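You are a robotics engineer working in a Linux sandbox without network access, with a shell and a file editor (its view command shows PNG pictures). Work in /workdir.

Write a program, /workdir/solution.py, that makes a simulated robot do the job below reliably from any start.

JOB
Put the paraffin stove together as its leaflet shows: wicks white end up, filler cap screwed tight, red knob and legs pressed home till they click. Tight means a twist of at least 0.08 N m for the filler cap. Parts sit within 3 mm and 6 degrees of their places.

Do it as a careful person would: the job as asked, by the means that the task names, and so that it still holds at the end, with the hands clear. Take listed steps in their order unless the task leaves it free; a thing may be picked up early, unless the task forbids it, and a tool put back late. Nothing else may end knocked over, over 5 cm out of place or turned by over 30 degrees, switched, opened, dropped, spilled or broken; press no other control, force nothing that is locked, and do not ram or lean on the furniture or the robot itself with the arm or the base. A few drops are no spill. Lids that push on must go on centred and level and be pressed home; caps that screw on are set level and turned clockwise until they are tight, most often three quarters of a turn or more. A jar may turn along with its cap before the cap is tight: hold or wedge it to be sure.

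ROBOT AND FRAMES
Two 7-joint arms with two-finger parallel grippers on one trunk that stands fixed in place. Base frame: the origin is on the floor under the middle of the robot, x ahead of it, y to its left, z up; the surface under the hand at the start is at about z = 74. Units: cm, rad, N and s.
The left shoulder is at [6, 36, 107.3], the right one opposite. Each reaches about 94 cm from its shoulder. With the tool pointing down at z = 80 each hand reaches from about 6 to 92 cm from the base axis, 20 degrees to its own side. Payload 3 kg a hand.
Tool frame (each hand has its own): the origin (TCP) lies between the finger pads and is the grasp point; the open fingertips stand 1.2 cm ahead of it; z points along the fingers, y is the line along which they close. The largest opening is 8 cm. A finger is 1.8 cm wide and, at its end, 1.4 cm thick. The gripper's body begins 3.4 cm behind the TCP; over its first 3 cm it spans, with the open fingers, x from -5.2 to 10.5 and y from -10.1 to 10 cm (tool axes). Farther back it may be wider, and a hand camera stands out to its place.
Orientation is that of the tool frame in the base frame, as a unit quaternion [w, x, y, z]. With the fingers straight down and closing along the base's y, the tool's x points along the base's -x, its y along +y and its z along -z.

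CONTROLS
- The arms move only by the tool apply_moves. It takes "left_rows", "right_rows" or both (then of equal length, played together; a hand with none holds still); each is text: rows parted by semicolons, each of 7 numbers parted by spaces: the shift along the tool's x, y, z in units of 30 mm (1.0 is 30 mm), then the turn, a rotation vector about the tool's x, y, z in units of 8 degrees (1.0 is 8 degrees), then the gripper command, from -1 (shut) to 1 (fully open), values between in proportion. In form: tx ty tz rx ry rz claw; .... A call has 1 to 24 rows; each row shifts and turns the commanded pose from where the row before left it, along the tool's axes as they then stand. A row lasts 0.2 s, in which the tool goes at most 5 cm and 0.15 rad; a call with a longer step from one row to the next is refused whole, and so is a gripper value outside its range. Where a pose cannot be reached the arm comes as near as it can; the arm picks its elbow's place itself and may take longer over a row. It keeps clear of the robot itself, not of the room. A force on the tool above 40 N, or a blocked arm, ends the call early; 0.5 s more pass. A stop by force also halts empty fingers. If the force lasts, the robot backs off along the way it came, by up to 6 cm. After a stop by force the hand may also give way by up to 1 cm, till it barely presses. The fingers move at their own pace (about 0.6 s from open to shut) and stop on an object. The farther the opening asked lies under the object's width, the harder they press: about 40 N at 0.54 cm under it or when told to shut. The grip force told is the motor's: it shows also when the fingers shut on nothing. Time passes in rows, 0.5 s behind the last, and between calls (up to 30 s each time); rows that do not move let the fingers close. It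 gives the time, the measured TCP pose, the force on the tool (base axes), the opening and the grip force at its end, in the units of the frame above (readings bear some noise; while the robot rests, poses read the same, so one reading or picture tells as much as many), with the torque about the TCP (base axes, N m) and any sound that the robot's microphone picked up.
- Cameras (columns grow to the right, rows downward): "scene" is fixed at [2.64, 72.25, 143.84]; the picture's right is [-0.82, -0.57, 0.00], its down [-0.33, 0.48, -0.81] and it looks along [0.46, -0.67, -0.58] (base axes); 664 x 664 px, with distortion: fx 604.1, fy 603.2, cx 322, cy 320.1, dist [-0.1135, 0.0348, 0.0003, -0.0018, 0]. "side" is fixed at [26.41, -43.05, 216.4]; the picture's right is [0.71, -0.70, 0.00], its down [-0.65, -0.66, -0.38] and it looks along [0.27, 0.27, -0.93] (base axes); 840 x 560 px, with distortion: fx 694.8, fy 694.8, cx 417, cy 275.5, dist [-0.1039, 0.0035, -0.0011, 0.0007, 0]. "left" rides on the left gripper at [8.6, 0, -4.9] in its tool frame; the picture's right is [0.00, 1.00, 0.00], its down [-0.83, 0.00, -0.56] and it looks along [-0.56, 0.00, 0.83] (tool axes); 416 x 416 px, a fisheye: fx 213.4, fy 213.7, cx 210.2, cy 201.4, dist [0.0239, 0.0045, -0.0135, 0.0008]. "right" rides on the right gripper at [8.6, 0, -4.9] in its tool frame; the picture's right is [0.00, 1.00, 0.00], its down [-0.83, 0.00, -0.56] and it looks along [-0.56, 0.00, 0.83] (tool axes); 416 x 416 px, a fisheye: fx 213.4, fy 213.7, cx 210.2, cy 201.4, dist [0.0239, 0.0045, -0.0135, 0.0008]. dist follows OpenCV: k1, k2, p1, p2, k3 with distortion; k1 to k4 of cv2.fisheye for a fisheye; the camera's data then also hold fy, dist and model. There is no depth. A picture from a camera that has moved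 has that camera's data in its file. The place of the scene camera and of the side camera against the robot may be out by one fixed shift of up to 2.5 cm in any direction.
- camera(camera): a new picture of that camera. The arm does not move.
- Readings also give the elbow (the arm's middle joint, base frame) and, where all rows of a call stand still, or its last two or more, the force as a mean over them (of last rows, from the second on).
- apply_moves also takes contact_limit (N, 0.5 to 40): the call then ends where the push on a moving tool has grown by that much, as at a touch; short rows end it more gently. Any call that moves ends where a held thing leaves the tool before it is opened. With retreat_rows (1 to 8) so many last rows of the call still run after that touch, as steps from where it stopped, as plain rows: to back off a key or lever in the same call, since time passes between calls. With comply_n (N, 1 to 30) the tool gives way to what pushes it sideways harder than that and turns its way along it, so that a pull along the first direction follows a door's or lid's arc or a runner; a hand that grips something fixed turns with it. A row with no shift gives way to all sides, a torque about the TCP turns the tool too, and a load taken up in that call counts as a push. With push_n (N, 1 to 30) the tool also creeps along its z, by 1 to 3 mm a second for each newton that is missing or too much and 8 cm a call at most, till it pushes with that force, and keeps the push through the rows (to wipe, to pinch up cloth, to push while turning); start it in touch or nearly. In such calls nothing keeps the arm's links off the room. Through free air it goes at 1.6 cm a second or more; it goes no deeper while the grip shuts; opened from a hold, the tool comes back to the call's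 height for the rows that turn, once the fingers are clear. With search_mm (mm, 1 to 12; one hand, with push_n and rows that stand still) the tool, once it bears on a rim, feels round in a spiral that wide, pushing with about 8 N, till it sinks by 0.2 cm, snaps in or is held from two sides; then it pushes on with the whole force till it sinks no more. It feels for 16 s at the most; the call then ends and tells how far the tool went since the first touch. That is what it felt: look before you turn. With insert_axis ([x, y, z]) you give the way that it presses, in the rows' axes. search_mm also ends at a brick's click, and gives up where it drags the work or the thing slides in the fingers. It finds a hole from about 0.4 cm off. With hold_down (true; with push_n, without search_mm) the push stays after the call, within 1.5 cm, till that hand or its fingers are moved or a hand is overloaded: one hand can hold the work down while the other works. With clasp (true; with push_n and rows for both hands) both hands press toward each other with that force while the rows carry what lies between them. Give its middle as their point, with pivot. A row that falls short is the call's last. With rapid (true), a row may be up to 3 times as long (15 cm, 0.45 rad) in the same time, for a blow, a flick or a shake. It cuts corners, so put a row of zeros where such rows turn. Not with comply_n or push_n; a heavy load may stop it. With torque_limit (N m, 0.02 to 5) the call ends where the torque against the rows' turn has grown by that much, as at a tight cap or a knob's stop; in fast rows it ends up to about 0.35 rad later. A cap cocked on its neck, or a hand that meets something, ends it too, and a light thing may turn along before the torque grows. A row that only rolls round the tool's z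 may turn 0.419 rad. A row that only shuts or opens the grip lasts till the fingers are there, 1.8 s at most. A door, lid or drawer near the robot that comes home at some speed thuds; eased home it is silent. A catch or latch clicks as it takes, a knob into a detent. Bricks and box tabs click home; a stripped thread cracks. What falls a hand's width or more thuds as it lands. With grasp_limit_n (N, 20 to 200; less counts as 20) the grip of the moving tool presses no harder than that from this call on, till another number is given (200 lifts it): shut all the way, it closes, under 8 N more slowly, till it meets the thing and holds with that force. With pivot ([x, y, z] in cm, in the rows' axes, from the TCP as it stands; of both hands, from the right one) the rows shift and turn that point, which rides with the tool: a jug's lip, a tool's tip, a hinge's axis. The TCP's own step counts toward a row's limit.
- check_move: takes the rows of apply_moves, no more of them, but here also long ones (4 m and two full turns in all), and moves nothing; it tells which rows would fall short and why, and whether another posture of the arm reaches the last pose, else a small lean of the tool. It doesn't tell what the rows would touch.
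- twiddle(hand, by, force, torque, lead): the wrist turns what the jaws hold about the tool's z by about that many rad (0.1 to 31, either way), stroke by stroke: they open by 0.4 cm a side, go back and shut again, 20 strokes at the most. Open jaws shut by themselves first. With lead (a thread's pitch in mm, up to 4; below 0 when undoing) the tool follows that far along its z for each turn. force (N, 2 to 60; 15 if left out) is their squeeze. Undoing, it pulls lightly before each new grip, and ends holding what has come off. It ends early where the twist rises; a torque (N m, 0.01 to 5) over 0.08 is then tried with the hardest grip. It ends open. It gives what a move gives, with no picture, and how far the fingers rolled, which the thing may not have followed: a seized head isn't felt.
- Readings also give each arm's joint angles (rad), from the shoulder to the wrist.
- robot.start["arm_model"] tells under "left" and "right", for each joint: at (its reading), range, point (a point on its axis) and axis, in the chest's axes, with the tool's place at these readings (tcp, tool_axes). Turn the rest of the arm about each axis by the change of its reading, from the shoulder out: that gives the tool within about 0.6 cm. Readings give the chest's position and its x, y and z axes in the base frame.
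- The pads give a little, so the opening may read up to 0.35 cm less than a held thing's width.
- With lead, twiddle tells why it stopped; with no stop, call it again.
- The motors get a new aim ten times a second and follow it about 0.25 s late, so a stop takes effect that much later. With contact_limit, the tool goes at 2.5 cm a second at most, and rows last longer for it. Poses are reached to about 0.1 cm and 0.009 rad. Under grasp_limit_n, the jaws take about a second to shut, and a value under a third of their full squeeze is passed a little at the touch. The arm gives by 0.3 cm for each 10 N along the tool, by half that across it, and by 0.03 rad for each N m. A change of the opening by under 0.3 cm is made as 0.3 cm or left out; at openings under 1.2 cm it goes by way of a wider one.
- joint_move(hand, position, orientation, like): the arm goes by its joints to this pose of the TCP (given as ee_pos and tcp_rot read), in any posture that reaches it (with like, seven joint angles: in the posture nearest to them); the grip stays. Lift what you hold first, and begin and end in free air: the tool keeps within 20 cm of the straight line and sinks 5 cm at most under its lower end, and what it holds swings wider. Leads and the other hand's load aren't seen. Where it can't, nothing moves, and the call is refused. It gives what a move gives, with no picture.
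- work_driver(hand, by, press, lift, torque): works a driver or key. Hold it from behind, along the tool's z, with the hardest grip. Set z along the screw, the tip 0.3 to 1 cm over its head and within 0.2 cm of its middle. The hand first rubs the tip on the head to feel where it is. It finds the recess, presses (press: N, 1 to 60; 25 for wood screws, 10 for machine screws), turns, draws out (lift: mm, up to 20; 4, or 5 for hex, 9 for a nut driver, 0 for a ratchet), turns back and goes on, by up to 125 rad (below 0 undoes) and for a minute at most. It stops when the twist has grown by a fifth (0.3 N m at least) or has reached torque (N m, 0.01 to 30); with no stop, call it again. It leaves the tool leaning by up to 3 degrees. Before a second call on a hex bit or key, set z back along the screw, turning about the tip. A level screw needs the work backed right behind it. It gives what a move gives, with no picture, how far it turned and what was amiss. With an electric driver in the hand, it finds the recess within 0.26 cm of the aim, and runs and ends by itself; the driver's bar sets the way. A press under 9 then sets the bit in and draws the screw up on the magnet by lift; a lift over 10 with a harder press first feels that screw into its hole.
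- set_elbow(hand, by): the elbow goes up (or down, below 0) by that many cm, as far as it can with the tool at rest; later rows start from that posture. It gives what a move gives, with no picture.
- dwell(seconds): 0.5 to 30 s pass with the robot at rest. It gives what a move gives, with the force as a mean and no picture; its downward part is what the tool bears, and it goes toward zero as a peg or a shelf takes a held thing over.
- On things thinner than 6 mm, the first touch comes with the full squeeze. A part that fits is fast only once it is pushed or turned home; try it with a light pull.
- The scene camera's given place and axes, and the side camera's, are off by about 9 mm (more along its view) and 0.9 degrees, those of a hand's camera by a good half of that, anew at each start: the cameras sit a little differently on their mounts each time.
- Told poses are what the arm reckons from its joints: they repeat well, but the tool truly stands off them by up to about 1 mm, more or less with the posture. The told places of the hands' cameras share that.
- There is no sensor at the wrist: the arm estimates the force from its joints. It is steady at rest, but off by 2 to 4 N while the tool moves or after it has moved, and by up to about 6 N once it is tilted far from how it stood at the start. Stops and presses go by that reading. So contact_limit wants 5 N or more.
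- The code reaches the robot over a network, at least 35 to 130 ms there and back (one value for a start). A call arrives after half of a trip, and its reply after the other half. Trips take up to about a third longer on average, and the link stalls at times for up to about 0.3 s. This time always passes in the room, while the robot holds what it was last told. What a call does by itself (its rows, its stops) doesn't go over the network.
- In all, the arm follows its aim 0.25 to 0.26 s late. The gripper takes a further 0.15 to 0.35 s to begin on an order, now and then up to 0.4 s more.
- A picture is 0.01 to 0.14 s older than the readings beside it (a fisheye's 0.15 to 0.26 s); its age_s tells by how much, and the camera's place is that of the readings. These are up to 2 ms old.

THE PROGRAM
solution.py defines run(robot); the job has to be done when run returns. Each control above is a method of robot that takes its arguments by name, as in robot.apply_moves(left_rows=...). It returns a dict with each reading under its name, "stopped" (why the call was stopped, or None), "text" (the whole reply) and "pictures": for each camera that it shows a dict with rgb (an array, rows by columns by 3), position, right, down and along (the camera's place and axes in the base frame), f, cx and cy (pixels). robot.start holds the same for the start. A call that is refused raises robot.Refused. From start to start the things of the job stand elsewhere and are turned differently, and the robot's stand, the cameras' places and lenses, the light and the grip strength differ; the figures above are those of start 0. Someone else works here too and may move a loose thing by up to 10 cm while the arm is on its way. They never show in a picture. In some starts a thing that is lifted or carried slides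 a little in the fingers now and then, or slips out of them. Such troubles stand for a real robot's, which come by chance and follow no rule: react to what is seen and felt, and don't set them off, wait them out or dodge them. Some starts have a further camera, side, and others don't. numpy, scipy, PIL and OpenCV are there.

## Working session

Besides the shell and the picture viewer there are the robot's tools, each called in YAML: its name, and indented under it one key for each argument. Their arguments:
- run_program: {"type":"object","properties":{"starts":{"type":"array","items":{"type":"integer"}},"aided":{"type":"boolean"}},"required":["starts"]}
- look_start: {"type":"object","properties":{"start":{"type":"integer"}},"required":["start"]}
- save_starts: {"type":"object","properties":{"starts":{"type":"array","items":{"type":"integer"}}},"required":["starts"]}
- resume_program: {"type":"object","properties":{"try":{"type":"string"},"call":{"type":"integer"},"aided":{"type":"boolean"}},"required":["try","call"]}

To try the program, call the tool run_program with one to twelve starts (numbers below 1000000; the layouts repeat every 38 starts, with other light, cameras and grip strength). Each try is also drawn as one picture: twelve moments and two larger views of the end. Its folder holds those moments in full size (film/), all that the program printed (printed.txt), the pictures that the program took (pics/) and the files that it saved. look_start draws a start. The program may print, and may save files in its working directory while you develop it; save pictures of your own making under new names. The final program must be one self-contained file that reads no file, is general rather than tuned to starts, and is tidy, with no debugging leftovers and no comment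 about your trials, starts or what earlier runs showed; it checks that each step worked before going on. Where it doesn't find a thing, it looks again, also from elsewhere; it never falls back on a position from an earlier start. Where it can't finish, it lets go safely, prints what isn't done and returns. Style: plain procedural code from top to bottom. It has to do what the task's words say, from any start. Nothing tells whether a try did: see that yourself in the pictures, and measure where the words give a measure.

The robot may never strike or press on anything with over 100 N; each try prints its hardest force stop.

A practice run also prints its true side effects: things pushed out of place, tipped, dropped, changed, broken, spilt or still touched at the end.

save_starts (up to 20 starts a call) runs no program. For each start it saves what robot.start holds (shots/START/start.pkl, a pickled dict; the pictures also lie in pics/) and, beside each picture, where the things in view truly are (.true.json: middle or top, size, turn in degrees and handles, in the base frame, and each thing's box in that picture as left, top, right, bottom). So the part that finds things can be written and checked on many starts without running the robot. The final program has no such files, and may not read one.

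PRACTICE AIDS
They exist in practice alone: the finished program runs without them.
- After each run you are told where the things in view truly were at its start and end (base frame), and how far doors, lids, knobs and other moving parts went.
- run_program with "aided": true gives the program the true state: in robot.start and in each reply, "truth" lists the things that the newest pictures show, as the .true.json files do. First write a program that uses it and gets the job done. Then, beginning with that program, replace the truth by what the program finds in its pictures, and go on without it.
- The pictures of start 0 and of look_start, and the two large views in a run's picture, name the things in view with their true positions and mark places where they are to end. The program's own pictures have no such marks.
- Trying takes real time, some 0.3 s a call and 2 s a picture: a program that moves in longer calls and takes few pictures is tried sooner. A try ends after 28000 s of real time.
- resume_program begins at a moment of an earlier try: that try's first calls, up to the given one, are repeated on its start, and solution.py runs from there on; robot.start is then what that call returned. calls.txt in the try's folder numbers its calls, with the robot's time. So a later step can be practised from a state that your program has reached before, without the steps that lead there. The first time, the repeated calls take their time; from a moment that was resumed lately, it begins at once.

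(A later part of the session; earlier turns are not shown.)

```bash
cd /workdir && ls && wc -l src/*.py && cat build.sh && cat src/a_head.py src/b_motion.py src/c_camera.py
```

```text
__pycache__
ba0.py
build.sh
dev.py
dims.py
ev.py
geo0.pkl
geo0.py
hh.py
jj.py
knobs.py
lg.sh
mont.py
pics
pl.py
rs.sh
runs
shots
sm.py
solution.py
src
st.py
start0
t1.py
t2.py
t3.py
t4.py
tab.py
tab2.py
tab3.py
vis0.py
  122 src/a_head.py
  124 src/b_motion.py
   39 src/base0.py
  289 src/c_camera.py
  102 src/d_tank.py
   46 src/dbg.py
   25 src/e1.py
    8 src/e10.py
   29 src/e2.py
   30 src/e3.py
   17 src/e4.py
   25 src/e5.py
   39 src/e6.py
   19 src/e7.py
   13 src/e8.py
   24 src/e9.py
  122 src/e_parts.py
  130 src/f_find.py
  139 src/g_room.py
  163 src/h_plan.py
  120 src/i_look.py
  406 src/j_work.py
 2031 total
#!/bin/bash
# build.sh [extra files in src]  -> solution.py
cd /workdir; cat src/[a-z]_*.py > solution.py; for f in "$@"; do cat src/$f.py >> solution.py; done; python3 -m py_compile solution.py
"""Puts the wick stove together in the order of its leaflet. Lengths are in cm, angles in rad."""
import math

import cv2
import numpy as np
from scipy.ndimage import map_coordinates
from scipy.spatial.transform import Rotation

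UP = np.array([0.0, 0.0, 1.0])
EYE = np.eye(3)
DOWN = np.diag([-1.0, 1.0, -1.0])
SIDE = {'left': 1.0, 'right': -1.0}
OTHER = {'left': 'right', 'right': 'left'}
TABLE, BOARD = 74.0, 75.2
BOARD_HALF = (16.45, 42.9)
CRUISE = 88.5
LENS = np.array([8.6, 0.0, -4.9])
FAR = 1e3
CELL = 0.3
STROKE = math.pi / 3
THIRD = 2 * math.pi / 3
WOOD = np.array([0.40, 0.35, 0.25])

# Places on the tank: radius, bearing in degrees and height above its foot.
MIDDLE = (0.0, 0.0, 0.0)
NECK = (10.2, -40.0, 6.4)
SPINDLE = (10.2, -140.0, 6.8)
TUBES = [(3.9, 22.5 + 45.0 * k, 7.8) for k in range(8)]
SOCKETS = [(9.2, 30.0 + 120.0 * k, 7.2) for k in range(3)]

# Weights of red, green and blue. Wood comes to about zero in 'red' and 'brass'; grey and white are below zero in 'brass'.
TINTS = {'light': np.array([1.0, 1.0, 1.0]), 'green': np.array([-3.0, 3.0, 0.0]), 'red': np.array([3.0, -6.0, 3.0]),
         'brass': np.array([0.0, 3.0, -4.2]), 'blue': np.array([0.0, 0.0, 3.0])}

state = {}


class Trouble(Exception):
    """A step went wrong and has to be begun again."""


# ---------------------------------------------------------------- geometry

def vec(*values):
    return np.array(values, float)


def norm(v):
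    return float(np.linalg.norm(v))


def unit(v):
    return np.asarray(v, float) / (norm(v) + 1e-12)


def turn(w):
    return Rotation.from_rotvec(w).as_matrix()


def turn_of(R):
    return Rotation.from_matrix(R).as_rotvec()


def swing(a, b):
    """The shortest rotation that takes direction a to direction b."""
    axis = np.cross(a, b)
    if norm(axis) < 1e-9:
        axis = np.cross(a, [0.6, 0.8, 0.0])
    return turn(unit(axis) * angle(a, b))


def angle(a, b):
    return math.acos(np.clip(unit(a) @ unit(b), -1.0, 1.0))


def wrap(a):
    return (a + math.pi) % (2 * math.pi) - math.pi


def flat(a):
    return vec(math.cos(a), math.sin(a), 0.0)


def bearing(v):
    return math.atan2(v[1], v[0])


def at_height(p, z):
    return vec(p[0], p[1], z)


def upright(yaw):
    """Fingers straight down, the camera looking along the given bearing."""
    return turn(UP * yaw) @ DOWN


def compose(outer, inner):
    return outer[0] + outer[1] @ inner[0], outer[1] @ inner[1]


def inverse(pose):
    return -pose[1].T @ pose[0], pose[1].T


def raised(pose, by):
    return pose[0] + UP * by, pose[1]


def pointing(axis):
    """A frame with z along the axis and y level."""
    return turn(UP * bearing(axis)) @ turn([0.0, angle(UP, axis), 0.0])


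def polar(place):
    return place[0] * flat(math.radians(place[1])) + UP * place[2]


def on_tank(place):
    p, R = state['tank']
    return p + R @ polar(place)


# ---------------------------------------------------------------- moving
# A pose is a pair of a position and a rotation matrix.

def call(name, **arguments):
    try:
        state['reading'] = getattr(state['robot'], name)(**arguments)
    except state['robot'].Refused as refusal:
        raise Trouble(str(refusal))
    state['heard'] += ' ' + str(state['reading'].get('heard') or '')
    return state['reading']


def read(hand, name):
    return np.array(state['reading'][hand + '_' + name], float)


def tool(hand):
    w, x, y, z = read(hand, 'tcp_rot')
    return read(hand, 'ee_pos'), Rotation.from_quat([x, y, z, w]).as_matrix()


def shoulder(hand):
    return vec(6.0, 36.0 * SIDE[hand], 107.3)


def easy_yaw(hand, p):
    """The yaw in the middle of the wrist's range."""
    return bearing(p - shoulder(hand)) - 0.8 * SIDE[hand]


def wrist(hand, pose):
    p, R = pose
    behind_hand = p - 20.7 * R[:, 2]
    way = shoulder(hand) - behind_hand
    return behind_hand + 8.8 * unit(way - (way @ R[:, 2]) * R[:, 2])


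def stretch(hand, pose):
    return norm(wrist(hand, pose) - shoulder(hand))


def bend(hand, pose):
    """How far the tool is bent down from the line of the forearm, with the elbow up."""
    way, z = wrist(hand, pose) - shoulder(hand), pose[1][:, 2]
    at_wrist = math.acos(np.clip((39.3 ** 2 - 32.7 ** 2 + way @ way) / (2 * 39.3 * norm(way)), -1.0, 1.0))
    return math.pi - angle(UP, way) - at_wrist - 0.21 - math.atan2(z @ flat(bearing(way)), -z[2])


def yaw_and_lean(hand, pose):
    """Splits an orientation into a yaw within the wrist's range and a lean from the vertical."""
    p, R = pose
    lean = swing(-UP, R[:, 2])
    return easy_yaw(hand, p) + wrap(bearing(-(lean.T @ R)[:, 0]) - easy_yaw(hand, p)), turn_of(lean)


def between(hand, start, end, step, sweep=0.145):
    """The poses of a straight move, in steps no longer than step and sweep."""
    (yaw0, lean0), (yaw1, lean1) = yaw_and_lean(hand, start), yaw_and_lean(hand, end)
    if abs(wrap(yaw1 - yaw0)) < 0.3:
        yaw1 = yaw0 + wrap(yaw1 - yaw0)
    count = max(1, math.ceil(max(norm(end[0] - start[0]) / step, (abs(yaw1 - yaw0) + norm(lean1 - lean0)) / sweep)))
    return [(start[0] + (end[0] - start[0]) * t, turn(lean0 + (lean1 - lean0) * t) @ upright(yaw0 + (yaw1 - yaw0) * t))
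            for t in np.arange(1, count + 1) / count]


def rows_through(hand, poses, step, sweep=0.145):
    path = [tool(hand)]
    for pose in poses:
        path += between(hand, path[-1], pose, step, sweep)
    return [np.r_[R0.T @ (p1 - p0) / 3.0, turn_of(R0.T @ R1) / math.radians(8)]
            for (p0, R0), (p1, R1) in zip(path, path[1:])]


def as_text(hand, rows):
    claw = state['jaws'][hand] / 4.0 - 1.0
    return '; '.join(' '.join('%.5f' % v for v in [*row, claw]) for row in rows)


def play(hand, rows, **options):
    for k in range(0, len(rows), 24):
        reply = call('apply_moves', **{hand + '_rows': as_text(hand, rows[k:k + 24])}, **options)
        if reply['stopped'] or 'out of reach' in reply['text']:
            break
    return reply


def still(count):
    return [np.zeros(6)] * count


def in_reach(hand, poses):
    rows = rows_through(hand, poses, 200.0, 1.1)
    try:
        return 'every row is in reach' in state['robot'].check_move(**{hand + '_rows': as_text(hand, rows)})['text']
    except state['robot'].Refused:
        return False


def touch(hand, pose, step, limit):
    """Moves until the push on the tool has grown by the limit; tells whether it has."""
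    return bool(play(hand, rows_through(hand, [pose], step) + still(1), contact_limit=limit)['stopped'])


def move(hand, *poses, step=4.0, **options):
    """Goes through the poses in straight lines."""
    for way in (poses, poses[-1:]):
        stopped = play(hand, rows_through(hand, way, step) + still(2), **options)['stopped']
        if stopped:
            raise Trouble(stopped)
        p, R = tool(hand)
        off = max(norm(p - poses[-1][0]), 10 * norm(turn_of(R.T @ poses[-1][1])))
        if off < 0.6:
            return
        if off > 2.0:
            break
    raise Trouble('the %s hand did not get to its place' % hand)


def jaws(hand, width):
    state['jaws'][hand] = float(np.clip(width, 0.0, 8.0))
    play(hand, still(4))
    return float(read(hand, 'opening'))


# ---------------------------------------------------------------- seeing

def make_shot(hand, picture):
    rgb = cv2.GaussianBlur(np.asarray(picture['rgb'], np.float32), (0, 0), 0.6) * state['balance'][hand]
    shot = {'hand': hand, 'rgb': rgb, 'tool': tool(hand), 'gap': float(read(hand, 'opening')),
            'eye': np.array(picture['position'], float),
            'axes': np.array([picture['right'], picture['down'], picture['along']], float).T,
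            'focus': vec(picture['f'], picture['fy']), 'centre': vec(picture['cx'], picture['cy']),
            'lens': np.array(picture['dist'], float), 'layers': {}}
    shot['clear'] = clear_view(shot)
    return shot


def look(hand):
    return make_shot(hand, state['robot'].camera(camera=hand)['pictures'][hand])


def tint(shot, name):
    """How much of a colour each pixel has, whatever its brightness."""
    return (shot['rgb'] @ TINTS[name] / (shot['rgb'].sum(2) + 30.0)).astype(np.float32)


def camera(shot):
    """The camera's true place and axes: the told ones, corrected by how it sits on its mount."""
    mount = state['mount'][shot['hand']]
    return shot['eye'] + shot['axes'] @ mount[:3], shot['axes'] @ turn(mount[3:])


def lens_gain(shot, theta):
    k, t = shot['lens'], theta * theta
    return 1 + t * (k[0] + t * (k[1] + t * (k[2] + t * k[3])))


def project(shot, points):
    eye, axes = camera(shot)
    q = (np.asarray(points) - eye) @ axes
    radius = np.hypot(q[..., 0], q[..., 1]) + 1e-9
    theta = np.minimum(np.arctan2(radius, q[..., 2]), 1.45)
    return q[..., :2] * (theta * lens_gain(shot, theta) / radius)[..., None] * shot['focus'] + shot['centre']


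def sight(shot, pixels):
    """The directions in which the pixels look."""
    q = (np.asarray(pixels, float) - shot['centre']) / shot['focus']
    radius = np.linalg.norm(q, axis=-1) + 1e-9
    theta = radius
    for _ in range(6):
        theta = radius / lens_gain(shot, np.minimum(theta, 1.45))
    rays = np.concatenate([q * (np.sin(theta) / radius)[..., None], np.cos(theta)[..., None]], -1)
    return rays @ camera(shot)[1].T


def on_level(shot, pixels, z):
    eye, rays = camera(shot)[0], sight(shot, pixels)
    return eye + rays * ((z - eye[2]) / np.minimum(rays[..., 2], -0.05))[..., None]


def corners(xs, ys, zs):
    return np.array([[x, y, z] for x in xs for y in ys for z in zs], float)


def clear_view(shot):
    """The part of a picture that neither the lens's rim nor the hand itself covers."""
    height, width = shot['rgb'].shape[:2]
    mask = np.zeros((height, width), np.uint8)
    cv2.circle(mask, tuple(int(v) for v in shot['centre']), int(1.09 * shot['focus'][0]), 1, -1)
    mask[:3], mask[:, :3], mask[:, -3:] = 0, 0, 0
    p, R = shot['tool']
    half = shot['gap'] / 2
    edge = project(shot, p + np.array([[3.0, y, -3.3] for y in np.linspace(-12, 12, 13)]) @ R.T)
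    cv2.fillPoly(mask, [np.vstack([edge, [[width * 2, height], [-width, height]]]).astype(np.int32)], 0)
    for side in (-1, 1):
        tip = corners((-1, 1), (side * (half - 0.05), side * (half + 1.55)), (1.3, -1.0))
        root = corners((-1.1, 1.1), (side * (half + 0.4), side * (half + 3.0)), (-2.0, -3.6))
        for piece in (tip, np.vstack([tip[1::2], root])):
            cv2.fillConvexPoly(mask, cv2.convexHull(project(shot, p + piece @ R.T).astype(np.int32)), 0)
    return mask.astype(np.float32)


def sample(image, pixels):
    if image.ndim == 3:
        return np.stack([sample(image[..., k], pixels) for k in range(3)], -1)
    return map_coordinates(image, [pixels[..., 1], pixels[..., 0]], order=1, mode='constant')


def ramp(values, low, high):
    return np.clip((values - low) / (high - low), 0.0, 1.0).astype(np.float32)


def layer(shot, name):
    """How well each pixel matches a kind of surface, from 0 to 1."""
    if name not in shot['layers']:
        red, green, brass = (tint(shot, colour) for colour in ('red', 'green', 'brass'))
        light = np.log(shot['rgb'].sum(2) + 20.0)
        if name == 'dark':
            hollow = cv2.morphologyEx(light, cv2.MORPH_BLACKHAT, np.ones((25, 25), np.uint8))
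            match = ramp(hollow, 0.25, 0.7) * ramp(green, 0.15, 0.05) * ramp(brass, 0.15, 0.0)
        elif name == 'rim':
            blue = np.log(shot['rgb'][..., 2] + 15.0)
            match = ramp(cv2.morphologyEx(blue, cv2.MORPH_TOPHAT, np.ones((7, 7), np.uint8)), 0.08, 0.3)
        else:
            match = {'red': ramp(red, 0.45, 0.9), 'green': ramp(green, 0.0, 0.2), 'pale': ramp(brass, -0.1, -0.25),
                     'brass': ramp(brass, 0.22, 0.45) * ramp(green, 0.12, 0.02) * ramp(red, 0.1, -0.1),
                     'wood': ramp(brass, -0.2, -0.1) * ramp(green, 0.02, -0.05),
                     'light': ramp(light, 5.0, 6.7)}[name]
        shot['layers'][name] = match
    return shot['layers'][name]


# ---------------------------------------------------------------- searching the table
# A mark is (kind of surface, height above the board, weight, shape); a shape is a ring's radii or a box's bounds.

def grid(middle, reach):
    """Ground points round a middle, as rows along x and columns along y."""
    xs, ys = (middle[k] + np.arange(-reach[k], reach[k] + CELL / 2, CELL) for k in (0, 1))
    return np.stack([*np.meshgrid(xs, ys, indexing='ij'), np.zeros((len(xs), len(ys)))], -1)


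def from_above(shots, name, points):
    """A kind of surface laid over points of one height and summed over the shots, and the sum of their weights."""
    total, weight = 0.0, 0.0
    for shot in shots:
        pixels = project(shot, points).astype(np.float32)
        ways = camera(shot)[0] - points
        seen = cv2.remap(shot['clear'], pixels, None, cv2.INTER_LINEAR)
        seen = seen * (np.maximum(ways[..., 2], 0.0) / np.linalg.norm(ways, axis=-1)) ** 2
        total, weight = total + seen * cv2.remap(layer(shot, name), pixels, None, cv2.INTER_LINEAR), weight + seen
    return total / (weight + 1e-3), np.minimum(weight / 0.3, 1.0)


def kernel(shape, heading):
    cells = math.ceil((shape[1] if len(shape) == 2 else math.hypot(*np.abs(shape).reshape(2, 2).max(1))) / CELL)
    x, y = np.meshgrid(*[np.arange(-cells, cells + 1) * CELL] * 2, indexing='ij')
    u, v = x * math.cos(heading) + y * math.sin(heading), y * math.cos(heading) - x * math.sin(heading)
    if len(shape) == 2:
        inside = (np.hypot(u, v) >= shape[0]) & (np.hypot(u, v) <= shape[1])
    else:
        inside = (u >= shape[0]) & (u <= shape[1]) & (v >= shape[2]) & (v <= shape[3])
    return inside.astype(np.float32) / inside.sum()


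def hunt(shots, marks, points, headings=(0.0,), allowed=True, count=1, apart=2.5):
    """The places where the marks show best, as (score, point, heading)."""
    plans = {(name, z): from_above(shots, name, points + UP * (BOARD + z)) for name, z in {m[:2] for m in marks}}
    scores = np.zeros((len(headings), *points.shape[:2]))
    for k, heading in enumerate(headings):
        for name, z, weight, shape in marks:
            match, seen = plans[name, z]
            total, share = (cv2.filter2D(np.float32(image), -1, kernel(shape, heading), borderType=cv2.BORDER_CONSTANT)
                            for image in (match * seen, seen))
            scores[k] += weight * total / np.maximum(share, 0.6)
    best = np.where(allowed, scores.max(0), -9.0)
    found = []
    for _ in range(count):
        i, j = np.unravel_index(np.argmax(best), best.shape)
        found.append((float(best[i, j]), points[i, j], headings[scores[:, i, j].argmax()]))
        best[np.linalg.norm(points - points[i, j], axis=-1) < apart] = -9.0
    return found


# ---------------------------------------------------------------- fitting outlines to pictures
# An outline is a list of curves in a part's own frame: (tint, kind, points, tangents, outward normals).
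# The kind is +1 where the tint is higher inside, -1 where it is lower and 'line' for a thin bright line.
# The tint 'any' takes every change of colour for an edge.

def circle(middle, radius, count):
    a = (np.arange(count) + 0.5) * 2 * math.pi / max(count, 1)
    normals = np.stack([np.cos(a), np.sin(a), 0 * a], 1)
    return middle + radius * normals, np.cross(UP, normals), normals


def stroke(start, end, normal, count):
    return np.linspace(start, end, count), np.tile(unit(end - start), (count, 1)), np.tile(normal, (count, 1))


def joined(curves):
    return tuple(np.concatenate(column) for column in zip(*curves))


def only(curve, keep):
    return tuple(array[keep] for array in curve)


def facing(eye, curve):
    return ((eye - curve[0]) * curve[2]).sum(1) > 0


def cylinder(eye, radius, low, high, count, ends=(True, True), sides=8):
    """The silhouette of a cylinder round the z axis."""
    pieces = []
    for z, sign, wanted in ((low, -1, ends[0]), (high, 1, ends[1])):
        points, tangents, normals = rim = circle(UP * z, radius, count)
        keep = (facing(eye, rim) != ((eye[2] - z) * sign > 0)) & wanted
        pieces.append((points[keep], tangents[keep], normals[keep] + sign * UP))
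    distance = math.hypot(eye[0], eye[1])
    for side in (-1, 1) if distance > 1.1 * radius else ():
        normal = flat(bearing(eye) + side * math.acos(radius / distance))
        inset = (high - low) / sides / 2
        pieces.append(stroke(radius * normal + UP * (low + inset), radius * normal + UP * (high - inset), normal, sides))
    return joined(pieces)


def behind(eye, points, foot, axis, radius, length):
    """Which points a cylinder hides from the eye."""
    start = eye - foot
    ways = points - eye
    h0, dh = start @ axis, ways @ axis + 1e-9
    a, b = start - h0 * axis, ways - np.outer(dh, axis)
    ends = np.sort(np.stack([-h0 / dh, (length - h0) / dh]), 0)
    low, high = np.maximum(ends[0], 0.0), np.minimum(ends[1], 0.985)
    t = np.clip(-(b @ a) / ((b * b).sum(1) + 1e-9), low, np.maximum(low, high))
    return (low < high) & (np.linalg.norm(a + t[:, None] * b, axis=1) < radius)


def edges(shot, outline, pose, reach, screens):
    """Looks across the outline for edges: the points, the pixels they move per cm, the gaps and their weights."""
    p, R = pose
    eye = camera(shot)[0]
    steps = np.arange(-reach - 2, reach + 2.01, 0.5)
    found = [(np.zeros((0, 3)), np.zeros((0, 3)), np.zeros(0), np.zeros(0))]
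    for name, kind, points, tangents, normals in outline((eye - p) @ R):
        points = p + points @ R.T
        pixels = project(shot, points)
        keep = sample(shot['clear'], pixels) > 0.99
        for screen in shot.get('screens', screens):
            keep &= ~behind(eye, points, *screen)
        if not keep.any():
            continue
        points, pixels, tangents, normals = points[keep], pixels[keep], tangents[keep] @ R.T, normals[keep] @ R.T
        rates = (project(shot, points[:, None] + 0.01 * np.eye(3)) - pixels[:, None]) / 0.01
        along = np.einsum('ni,nij->nj', tangents, rates)
        across = np.stack([along[:, 1], -along[:, 0]], 1) / (np.linalg.norm(along, axis=1)[:, None] + 1e-9)
        across *= np.where(np.einsum('ni,nij,nj->n', normals, rates, across) < 0, -1.0, 1.0)[:, None]
        zoom = np.maximum(1.0, 15.0 / np.linalg.norm(points - eye, axis=1))[:, None]
        line = pixels[:, None] + steps[:, None] * (across * zoom)[:, None]
        colours = sample(shot['rgb'], line)
        colours = colours / (colours.sum(2).mean(1) + 60.0)[:, None, None]
        if name == 'any':
            fall = colours[:, 2:-6] - colours[:, 6:-2]
            response = np.abs(fall.sum(2)) / 2 + 3 * np.abs(fall - fall.mean(2, keepdims=True)).sum(2)
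        elif kind == 'line':
            response = (2 * colours[:, 4:-4] - colours[:, :-8] - colours[:, 8:]) @ TINTS[name]
        else:
            response = (colours[:, 2:-6] - colours[:, 6:-2]) @ TINTS[name] * kind
        response = response * (sample(shot['clear'], line[:, 4:-4]) > 0.99)
        offsets = steps[4:-4]
        best = np.clip((response * np.exp(-0.7 * (offsets / reach) ** 2)).argmax(1), 1, len(offsets) - 2)
        a, b, c = (response[np.arange(len(best)), best + k] for k in (-1, 0, 1))
        gaps = offsets[best] + 0.25 * np.clip((c - a) / np.maximum(2 * b - a - c, 1e-6), -2, 2)
        weights = ramp(b, 0.02, 0.12) * (b > np.maximum(a, c) - 0.1 * b)
        found.append((points, np.einsum('nij,nj->ni', rates, across / zoom), gaps, weights))
    return joined(found)


def fit(shots, outline, pose, slack, reaches=(8, 5, 3, 2, 2), screens=(), about=None, mount=False):
    """Moves a pose until its outline lies on the pictures' edges; returns it and the share of edges that agree.

    slack tells how far the pose may be off, in shift and in turn, along and about the frame given as about.
    With mount the camera's seat on the hand is fitted too.
    """
    p, R = pose
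    pivot, frame = about or (p, np.eye(3))
    hand = shots[0]['hand']
    slack = np.r_[slack, [0.7] * 3 + [0.012] * 3] if mount else np.array(slack, float)
    moved = np.r_[np.zeros(6), state['mount'][hand]][:len(slack)]
    for reach in reaches:
        blocks = []
        for shot in shots:
            points, rates, gaps, weights = edges(shot, outline, (p, R), reach, screens)
            eye, axes = camera(shot)
            J = np.hstack([rates @ frame, np.cross(points - pivot, rates) @ frame,
                           -rates @ axes, -np.cross(points - eye, rates) @ axes])
            blocks.append((J[:, :len(slack)], gaps, weights))
        J, gaps, weights = joined(blocks)
        if len(gaps) < 8:
            return (p, R), 0.0
        change = np.zeros(len(slack))
        for scale in (reach, reach / 2, reach / 3, reach / 4, reach / 4):
            w = weights / (1 + ((gaps - J @ change) / scale) ** 2) ** 2 / max(1.0, reach / 2)
            change = np.linalg.solve(J.T @ (J * w[:, None]) + np.diag(slack ** -2.0),
                                     J.T @ (w * gaps) - moved / slack ** 2)
        shift, twist, moved = frame @ change[:3], turn(frame @ change[3:6]), moved + change
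        p, R, pivot = pivot + twist @ (p - pivot) + shift, twist @ R, pivot + shift
        if mount:
            state['mount'][hand] = moved[6:]
    whole = sum(len(curve[2]) for shot in shots for curve in outline((camera(shot)[0] - p) @ R))
    return (p, R), float(np.sum(weights * (np.abs(gaps - J @ change) < 0.9)) / max(len(gaps), 0.3 * whole))
```

```bash
cd /workdir && cat src/d_tank.py src/e_parts.py
```

```text
# ---------------------------------------------------------------- the tank, the board and the leaflet

def tank_silhouette(eye):
    """Where the lines of sight graze the tank's rounded upper or lower edge."""
    middles, tangents, normals = circle(UP * 4.38, 10.85, 90)
    for upper in (True, False):
        out, up = ((eye - middles) * normals).sum(1), eye[2] - middles[:, 2]
        slope = np.arctan2(up, out) - np.arccos(1.0 / np.maximum(np.hypot(out, up), 1.0))
        middles[upper & (slope < 0), 2] = 1.27
    normals = normals * np.cos(slope)[:, None] + UP * np.sin(slope)[:, None]
    return middles + normals, tangents, normals


def tank_outline(eye):
    done = state['done']
    curves = [('green', 1, *tank_silhouette(eye))]
    if ('heat shield', 0) not in done:
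        curves.append(('green', -1, *circle(UP * 6.32, 7.67, 70)))
    for k, tube in enumerate(TUBES):
        if ('wick', k) not in done and ('inner sleeve', 0) not in done:
            curves.append(('light', 'line', *circle(polar(tube), 0.70, 12)))
    for k, socket in enumerate(SOCKETS):
        if ('leg', k) not in done:
            curves.append(('light', 'line', *circle(polar(socket), 0.845, 20)))
    if ('filler cap', 0) not in done:
        curves.append(('light', 1, *circle(polar(NECK), 0.76, 16)))
    if ('red knob', 0) not in done:
        curves.append(('green', -1, *circle(polar(SPINDLE) - UP * 1.4, 0.85, 16)))
    for name, k in done if ('inner sleeve', 0) in done else ():
        if name in ('filler cap', 'red knob', 'leg'):
            foot = at_height(polar(PARTS[name]['places'][k]), PARTS[name].get('home', PARTS[name]['seat']))
            curves += [(*curve[:2], curve[2] + foot, *curve[3:]) for curve in outline_of(name)(eye - foot)]
    return curves


def tank_middle(shots):
    """Where a green ring round a grey or covered middle shows best, and how well."""
    marks = [('green', 5.3, 1.0, (8.3, 11.2)), ('green', 5.3, -0.5, (0.0, 7.0)), ('wood', 5.3, -1.0, (0.0, 7.0))]
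    score, middle, _ = hunt(shots, marks, grid((62, 0), (42, 56)))[0]
    return middle, score


def tank_yaw(shots, middle):
    """The yaw that puts the neck and the spindle on the spots that are neither green nor grey."""
    ring = circle(at_height(middle, BOARD + 5.7), 1.0, 360)[2]
    profile = np.zeros(360)
    for shot in shots:
        spots = ramp(tint(shot, 'green'), 0.05, -0.05) * np.maximum(ramp(tint(shot, 'brass'), 0.0, 0.3), layer(shot, 'red'))
        for radius in (9.8, 10.2, 10.6):
            profile += sample(spots * shot['clear'], project(shot, at_height(middle, BOARD + 5.7) + radius * ring))
    profile = sum(np.roll(profile, k) for k in range(-4, 5))
    score = np.sqrt(np.roll(profile, -int(NECK[1]))) + np.sqrt(np.roll(profile, -int(SPINDLE[1])))
    return math.radians(np.argmax(score) + 0.5)


def white_balance(shots, middle):
    """The gains that give the board round the tank its usual colour."""
    ring = circle(middle, 15.0, 120)[0]
    colours = np.concatenate([sample(shot['rgb'] * (layer(shot, 'wood') * shot['clear'] > 0.9)[..., None],
                                     project(shot, ring)) for shot in shots])
    colours = colours[(colours[:, 0] > 60) & (colours[:, 0] < 250)]
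    lightest = colours[colours[:, 1] / colours[:, 0] >= np.median(colours[:, 1] / colours[:, 0])]
    return np.float32(WOOD / np.median(lightest / lightest.sum(1, keepdims=True), 0))


def board_outline(eye):
    curves = []
    for k in range(4):
        normal, along = flat(k * math.pi / 2), flat((k + 1) * math.pi / 2)
        middle, half = normal * BOARD_HALF[k % 2], 0.95 * along * BOARD_HALF[1 - k % 2]
        curves.append(stroke(middle - half, middle + half, normal, int(norm(half))))
    edge = joined(curves)
    return [('light', 1, *only(edge, ~facing(eye, edge)))]


def find_board(shots):
    a, b = BOARD_HALF
    bands = [((a - 2, a, -b, b), (a, a + 2, -b, b)), ((-a, 2 - a, -b, b), (-a - 2, -a, -b, b)),
             ((-a, a, b - 2, b), (-a, a, b, b + 2)), ((-a, a, -b, 2 - b), (-a, a, -b - 2, -b))]
    marks = [('light', 0.0, weight, shape) for band in bands for weight, shape in zip((1.0, -1.0), band)]
    points = grid(state['tank'][0], (32, 66))
    under_tank = (np.abs(points - state['tank'][0])[..., :2] < [10, 18]).all(-1)
    _, middle, yaw = hunt(shots, marks, points, np.radians(np.arange(-10, 11, 1.0)), under_tank)[0]
    return fit(shots, board_outline, (at_height(middle, BOARD), turn(UP * yaw)), [1, 1, 0.001, 1e-4, 1e-4, 0.02])


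def find_leaflet(shots):
    """The middle of the leaflet's foot and the way it leans, or None."""
    points = grid(state['tank'][0] + vec(20, -20, 0), (30, 55))
    marks = [('pale', TABLE - BOARD, 1.0, (0, 2, -20, 20)), ('wood', TABLE - BOARD, 1.0, (-2, 0, -20, 20)),
             ('wood', TABLE - BOARD, -1.0, (0, 2, -20, 20)), ('wood', TABLE - BOARD, 0.3, (0, 2, 22, 26))]
    behind_board = ((points - state['board'][0]) @ state['board'][1])[..., 0] > BOARD_HALF[0]
    score, foot, yaw = hunt(shots, marks, points, np.radians(np.arange(-15, 16, 2.0)), behind_board)[0]
    return score, at_height(foot, TABLE), turn(UP * yaw)


def view_pose(target, yaw, ahead, above, lean=(0.0, 0.0)):
    """A pose from which the target lies so far towards the camera's side of the fingers and so far beyond them."""
    R = upright(yaw) @ turn([*lean, 0.0])
    return target - R[:, 0] * ahead - R[:, 2] * above, R


# ---------------------------------------------------------------- the parts
# A part's own frame has its origin in the middle of its lower end and z along its axis.

def pan_outline(eye):
    curves = [cylinder(eye, 10.64, 0.0, 1.7, 90)]
    for z in (0.0, 1.7):
        points, tangents, normals = rim = circle(UP * z, 10.22, 90)
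        curves.append(only((points, tangents, -normals), facing(eye, rim) == (z > 0)))
    for k in range(3):
        boss = 9.2 * flat(k * THIRD)
        points, tangents, normals = cylinder(eye - boss, 1.1, 0.0, 1.17, 20, sides=2)
        curves.append(only((points + boss, tangents, normals), np.linalg.norm((points + boss)[:, :2], axis=1) < 9.3))
        curves.append(circle(boss + UP * 1.17, 0.42, 8))
        along = flat((k + 0.5) * THIRD)
        for normal in (np.cross(UP, along), np.cross(along, UP)):
            z = 0.86 if eye @ normal > 0.19 else 2.7
            curves.append(stroke(3.8 * along + 0.19 * normal + UP * z, 8.5 * along + 0.19 * normal + UP * z, normal, 10))
    return [('light', -1, *joined(curves))]


def leg_outline(eye, bare):
    shaft = cylinder(eye, 0.58, 0.15 if bare else 2.5, 11.0, 24, (bare, False), 16)
    step = only(cylinder(eye, 0.5, 11.0, 11.12, 24, (False, True), 1), slice(0, 12))
    step = only(step, np.abs(step[0] @ unit(np.cross(UP, eye))) > 0.42)
    return joined([shaft, step, cylinder(eye, 0.35, 11.5, 12.2, 0, sides=2), cylinder(eye, 0.18, 12.5, 12.6, 12, (False, True), 1)])


def outline_of(name, bare=False):
    """A part's outline; bare adds the lower end, which a rack or a guide would hide."""
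    def outline(eye):
        if name == 'filler cap':
            shape = cylinder(eye, 1.44, 0.08, 1.72, 36, sides=3)
            return [('brass', 1, *shape), ('any', 1, *shape)]
        if name == 'red knob':
            return [('red', 1, *cylinder(eye, 1.3, 0.0, 1.85, 36, sides=3))]
        if name == 'wick' and bare:
            collar = circle(UP * 3.7, 0.49, 24)
            collar = only((*collar[:2], np.tile(UP, (24, 1))), facing(eye, collar))
            return [('any', 1, *joined([cylinder(eye, 0.4, 0.1, 1.0, 24, (True, False), 1), cylinder(eye, 0.49, 0.8, 3.5, 0)])),
                    ('brass', 1, *collar), ('brass', -1, *cylinder(eye, 0.38, 3.9, 4.7, 16, (False, True), 2))]
        if name == 'wick':
            return [('brass', 1, *cylinder(eye, 0.49, 1.6, 3.5, 12, (False, False), 6)),
                    ('brass', -1, *cylinder(eye, 0.38, 3.9, 4.7, 16, (False, True), 2))]
        if name == 'leg':
            return [('any' if bare else 'light', -1, *leg_outline(eye, bare))]
        if name == 'inner sleeve':
            shape = cylinder(eye, 2.8, 0.0, 8.14, 40, (True, False), 12)
            lid = circle(UP * 8.14, 2.8, 40)
            return [('any', 1, *shape), ('brass', -1, *only(lid, (eye[2] > 10.0) | facing(eye, lid)))]
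        if name == 'outer sleeve':
            return [('blue', 'line', *circle(UP * 8.19, 5.145, 70)), ('any', 1, *cylinder(eye, 5.22, 0.0, 8.0, 50, (True, False)))]
        if name == 'heat shield':
            return [('blue', 'line', *circle(UP * 9.5, 7.32, 80)), ('green', 1, *cylinder(eye, 7.35, 0.0, 9.0, 60, (True, False)))]
        return pan_outline(eye)
    return outline


def spot(name, z, inner, around):
    return [(name, z, 1.0, (0.0, inner)), (name, z, -1.0, (around, around + 0.7))]


def hoop(name, z, radius, width):
    return [(name, z, 1.0, (radius - width, radius + width)), (name, z, -0.5, (radius + 1.2, radius + 2.0)),
            (name, z, -0.5, (radius - 2.0, radius - 1.2))]


def bar(name, z, length, width):
    return [(name, z, 1.0, (-length, length, -width, width)), (name, z, -0.5, (-length, length, width + 1.0, width + 1.7)),
            (name, z, -0.5, (-length, length, -width - 1.7, -width - 1.0)),
            (name, z, -0.25, (length + 1.0, length + 1.7, -width, width)),
            (name, z, -0.25, (-length - 1.7, -length - 1.0, -width, width))]


# In the order of the leaflet. radius, height, wall: its size; places: where it belongs on the tank;
# seat, entry: the height of its lower end above the tank's foot when it is home and when it meets its guide;
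# width: the opening when it is held; grips: the heights to hold it at; beside: where, if not on its axis;
# standing, lying: the marks by which it is found; sure: the share of its edges that have to be seen.
PARTS = {
    'filler cap': dict(radius=1.5, height=1.8, places=[NECK], seat=5.6, home=5.25, entry=6.4, caught=0.3, hover=4.0, width=2.85, grips=(1.45, 1.75),
                       standing=spot('brass', 0.5, 1.0, 2.4), sure=0.4),
    'red knob': dict(radius=1.35, height=1.85, places=[SPINDLE], seat=5.5, entry=6.8, caught=1.15, hover=4.5, width=2.7, grips=(1.45, 1.75),
                     standing=spot('red', 0.5, 1.0, 2.4), sure=0.4),
    'wick': dict(radius=0.5, height=4.7, places=TUBES, seat=6.35, entry=7.8, caught=1.25, hover=7.0, width=0.86, grips=(3.2, 3.6, 4.1),
                 standing=spot('pale', 4.4, 0.31, 0.9) + spot('brass', 2.5, 0.31, 1.5),
                 lying=bar('brass', 0.3, 1.7, 0.31), rack=(2.6, 2.6), sure=0.4),
    'inner sleeve': dict(radius=2.85, height=8.6, places=[MIDDLE], seat=6.4, entry=7.8, caught=0.4, hover=7.0, width=5.63, grips=(7.2, 6.2),
                         standing=spot('pale', 8.2, 2.4, 3.6), lying=bar('pale', 2.2, 3.9, 2.2), sure=0.4),
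    'outer sleeve': dict(radius=5.25, height=8.2, wall=0.25, places=[MIDDLE], seat=6.35, entry=7.2, caught=0.8, hover=11.0, width=0.3,
                         grips=(7.2,), beside=[(0, 5.12), (0, -5.12)], standing=hoop('rim', 7.9, 5.15, 0.3), sure=0.3),
    'heat shield': dict(radius=7.42, height=9.5, wall=0.25, places=[MIDDLE], seat=6.35, entry=7.2, caught=0.8, hover=11.0, width=0.3,
                        grips=(8.5,), beside=[(0, 7.28), (0, -7.28)],
                        standing=hoop('pale', 9.2, 7.3, 0.3) + [('green', 4.5, 0.5, (7.0, 7.6))], sure=0.3),
    'leg': dict(radius=0.6, height=12.6, places=SOCKETS, seat=5.2, entry=7.2, caught=1.5, hover=5.0, width=1.14, grips=(10.3, 11.0),
                standing=[mark for z in (3.5, 7.0, 10.5) for mark in spot('dark', z, 0.31, 1.5)],
                lying=bar('dark', 0.3, 5.7, 0.31), rack=(1.7, 3.0), sure=0.4),
    'pan support': dict(radius=10.65, height=2.75, wall=0.45, places=[MIDDLE], seat=16.35, entry=17.8, caught=0.5, hover=4.5, width=0.38,
                        grips=(2.0,), beside=[(4.3, 0), (-4.3, 0), (5.8, 0), (-5.8, 0)],
                        standing=hoop('dark', 0.8, 10.45, 0.3), sure=0.35),
}
SQUAT = ('filler cap', 'red knob')
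RACKED = ('wick', 'leg')
CLICKING = ('red knob', 'leg')


def seat_of(item):
    name, k = item
    return at_height(on_tank(PARTS[name]['places'][k]), state['tank'][0][2] + PARTS[name]['seat'])


def home_of(item):
    """A part's pose on the stove; the bosses of the pan support lie over the sockets."""
    return seat_of(item), state['tank'][1] @ turn(UP * math.radians(SOCKETS[0][1]))


def middle_of(name, pose):
    return pose[0] + pose[1][:, 2] * PARTS[name]['height'] / 2


def tilt_of(pose):
    return angle(UP, pose[1][:, 2])
```

```bash
cd /workdir && cat src/f_find.py
```

```text
# ---------------------------------------------------------------- finding the parts
# state['loose'] holds, for each kind of part, the poses of those that are not on the stove yet.

LEVEL = [1.0, 1.0, 0.02, 1e-3, 1e-3, 0.3]
FREE = [1.0, 1.0, 0.5, 0.3, 0.3, 0.3]


def past_edge(point):
    """How far a point lies outside the board, and the way out."""
    p, R = state['board']
    local = (point - p) @ R
    over = np.abs(local[:2]) - BOARD_HALF
    k = int(np.argmax(over))
    return over[k], R[:, k] * np.sign(local[k])


def across_edge(name, point, z, yaw):
    """The pose of a part that stands on both the table and the board's edge, with its axis at height z over the point."""
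    radius, height = PARTS[name]['radius'] - 0.05, PARTS[name]['height']
    over, out = past_edge(point)
    tilts = np.linspace(math.asin((BOARD - TABLE) / (2 * radius)), 0.7, 200)
    feet = (BOARD - TABLE) / np.tan(tilts) - radius * np.cos(tilts)
    steady = np.minimum.accumulate(feet + height / 2 * np.sin(tilts)) > 0
    tilt = tilts[np.argmin(np.abs(feet + z * np.sin(tilts) - over) + FAR * ~steady)]
    foot = at_height(point - out * z * math.sin(tilt), TABLE + radius * math.sin(tilt))
    return foot, turn(np.cross(UP, out) * tilt) @ turn(UP * yaw)


def standing_poses(name, point, yaw=0.0):
    """The ways a part can stand with its middle near a point: on the board, on the table or across the edge."""
    radius = PARTS[name]['radius']
    over = past_edge(point)[0]
    poses = [(at_height(point, BOARD), turn(UP * yaw))] if over < 1.0 else []
    if over > radius - 1.0:
        poses.append((at_height(point, TABLE), turn(UP * yaw)))
    if -0.7 < over < radius + 1.5 and name not in RACKED:
        poses.append(across_edge(name, point, PARTS[name]['height'] * (0.5 if name in SQUAT else 0.9), yaw))
    return poses


def lying_pose(name, point, heading):
    level = BOARD if past_edge(point)[0] < 0 else TABLE
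    middle = at_height(point, level + PARTS[name]['radius'] - 0.03)
    return middle - flat(heading) * PARTS[name]['height'] / 2, pointing(flat(heading))


def fit_part(shots, name, pose, slack, reaches=(6, 4, 3, 2, 2)):
    """Fits a part's pose; a round part does not turn about its own axis."""
    about = middle_of(name, pose), np.eye(3)
    pose, quality = fit(shots, outline_of(name), pose, slack, reaches, screens_but(name), about)
    return (pose if name == 'pan support' else (pose[0], pointing(pose[1][:, 2]))), quality


def screens_but(name):
    """The cylinders that can hide something: the tank and the big parts."""
    screens = [(state['tank'][0], UP, 11.3, 5.3)]
    for other in ('inner sleeve', 'outer sleeve', 'heat shield'):
        if other != name and (other, 0) in state['done']:
            screens.append((seat_of((other, 0)), UP, PARTS[other]['radius'] + 0.1, PARTS[other]['height']))
    return screens


def fit_resting(shots, name, pose):
    """Fits a part that rests as the first guess does; a pose in which it could not stay counts for less."""
    radius, height = PARTS[name]['radius'], PARTS[name]['height']
    pose, quality = fit_part(shots, name, pose, LEVEL)
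    slanting = 0.03 < tilt_of(pose) < 1.0
    for _ in range(2 * slanting):
        pose = across_edge(name, middle_of(name, pose), height / 2, bearing(pose[1][:, 0]))
        pose, quality = fit_part(shots, name, pose, LEVEL, (4, 3, 2, 2))
    over = past_edge(middle_of(name, pose))[0]
    if slanting:
        can_stay = -0.3 < over < radius + 0.8
    elif placed(pose, hull_of(name))[:, 2].min() > BOARD - 0.5:
        can_stay = over < 0.3
    else:
        can_stay = over > min(radius, height / 2) - 0.25
    return pose, quality * (1.0 - 0.05 * slanting if can_stay else 0.7)


def best_pose(shots, name, guesses):
    """The best of several first guesses; a part that fits none of them well may lean on something else."""
    pose, quality = max((fit_resting(shots, name, guess) for guess in guesses), key=lambda result: result[1])
    if name not in RACKED:
        free, better = fit_part(shots, name, pose, FREE, (4, 3, 2, 2))
        if better > quality + (0.25 if name in SQUAT else 0.08):
            return free, better
    return pose, quality


def guesses_at(name, point):
    yaws = np.arange(8) * THIRD / 8 if name == 'pan support' else [0.0]
    guesses = [guess for yaw in yaws for guess in standing_poses(name, point, yaw)]
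    if name in SQUAT:
        guesses += [lying_pose(name, point, heading) for heading in np.arange(4) * math.pi / 4]
    return guesses


def missing(name):
    return len(PARTS[name]['places']) - sum(item[0] == name for item in state['done'])


def candidates(shots, name, middle, reach):
    """The poses round a middle at which the pictures show this kind of part, the surest first."""
    part = PARTS[name]
    points = grid(at_height(middle, BOARD), np.add(reach, part['radius'] + 4.0))
    on_board = np.abs((points - state['board'][0]) @ state['board'][1])
    allowed = (on_board[..., 0] < BOARD_HALF[0] + 16) & (on_board[..., 1] < BOARD_HALF[1] + 14)
    allowed &= (np.abs(points - middle)[..., :2] <= reach).all(-1)
    allowed &= np.linalg.norm((points - state['tank'][0])[..., :2], axis=-1) > 11.0 + part['radius']
    on_leaflet = (points - state['leaflet'][0]) @ state['leaflet'][1]
    allowed &= (on_leaflet[..., 0] < 1.5 - part['radius']) | (np.abs(on_leaflet[..., 1]) > 21.0)
    wanted = missing(name)
    spots = hunt(shots, part['standing'], points, allowed=allowed, count=wanted + 3 + 5 * (name in RACKED))
    usual = spots[wanted - 1][0]
    found = [(best_pose(shots, name, guesses_at(name, point)), score) for score, point, _ in spots if score > 0.5 * usual]
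    for pose in state['loose'][name]:
        if (np.abs(middle_of(name, pose) - middle)[:2] <= reach).all():
            found.append((fit_part(shots, name, pose, LEVEL), 0.7 * usual))
    if 'lying' in part and (name not in RACKED or sum(quality > part['sure'] for (_, quality), _ in found) < wanted):
        for score, point, heading in hunt(shots, part['lying'], points, np.arange(18) * math.pi / 18, allowed, 3):
            found.append((best_pose(shots, name, [lying_pose(name, point, heading + k * math.pi) for k in (0, 1)]), score))
    poses = []
    for (pose, quality), score in sorted(found, key=lambda entry: -entry[0][1] * entry[1]):
        middle = middle_of(name, pose)
        if all(norm((middle - middle_of(name, other))[:2]) > 2.0 * part['radius'] for other, _, _ in poses):
            poses.append((pose, quality, score))
    return poses
```

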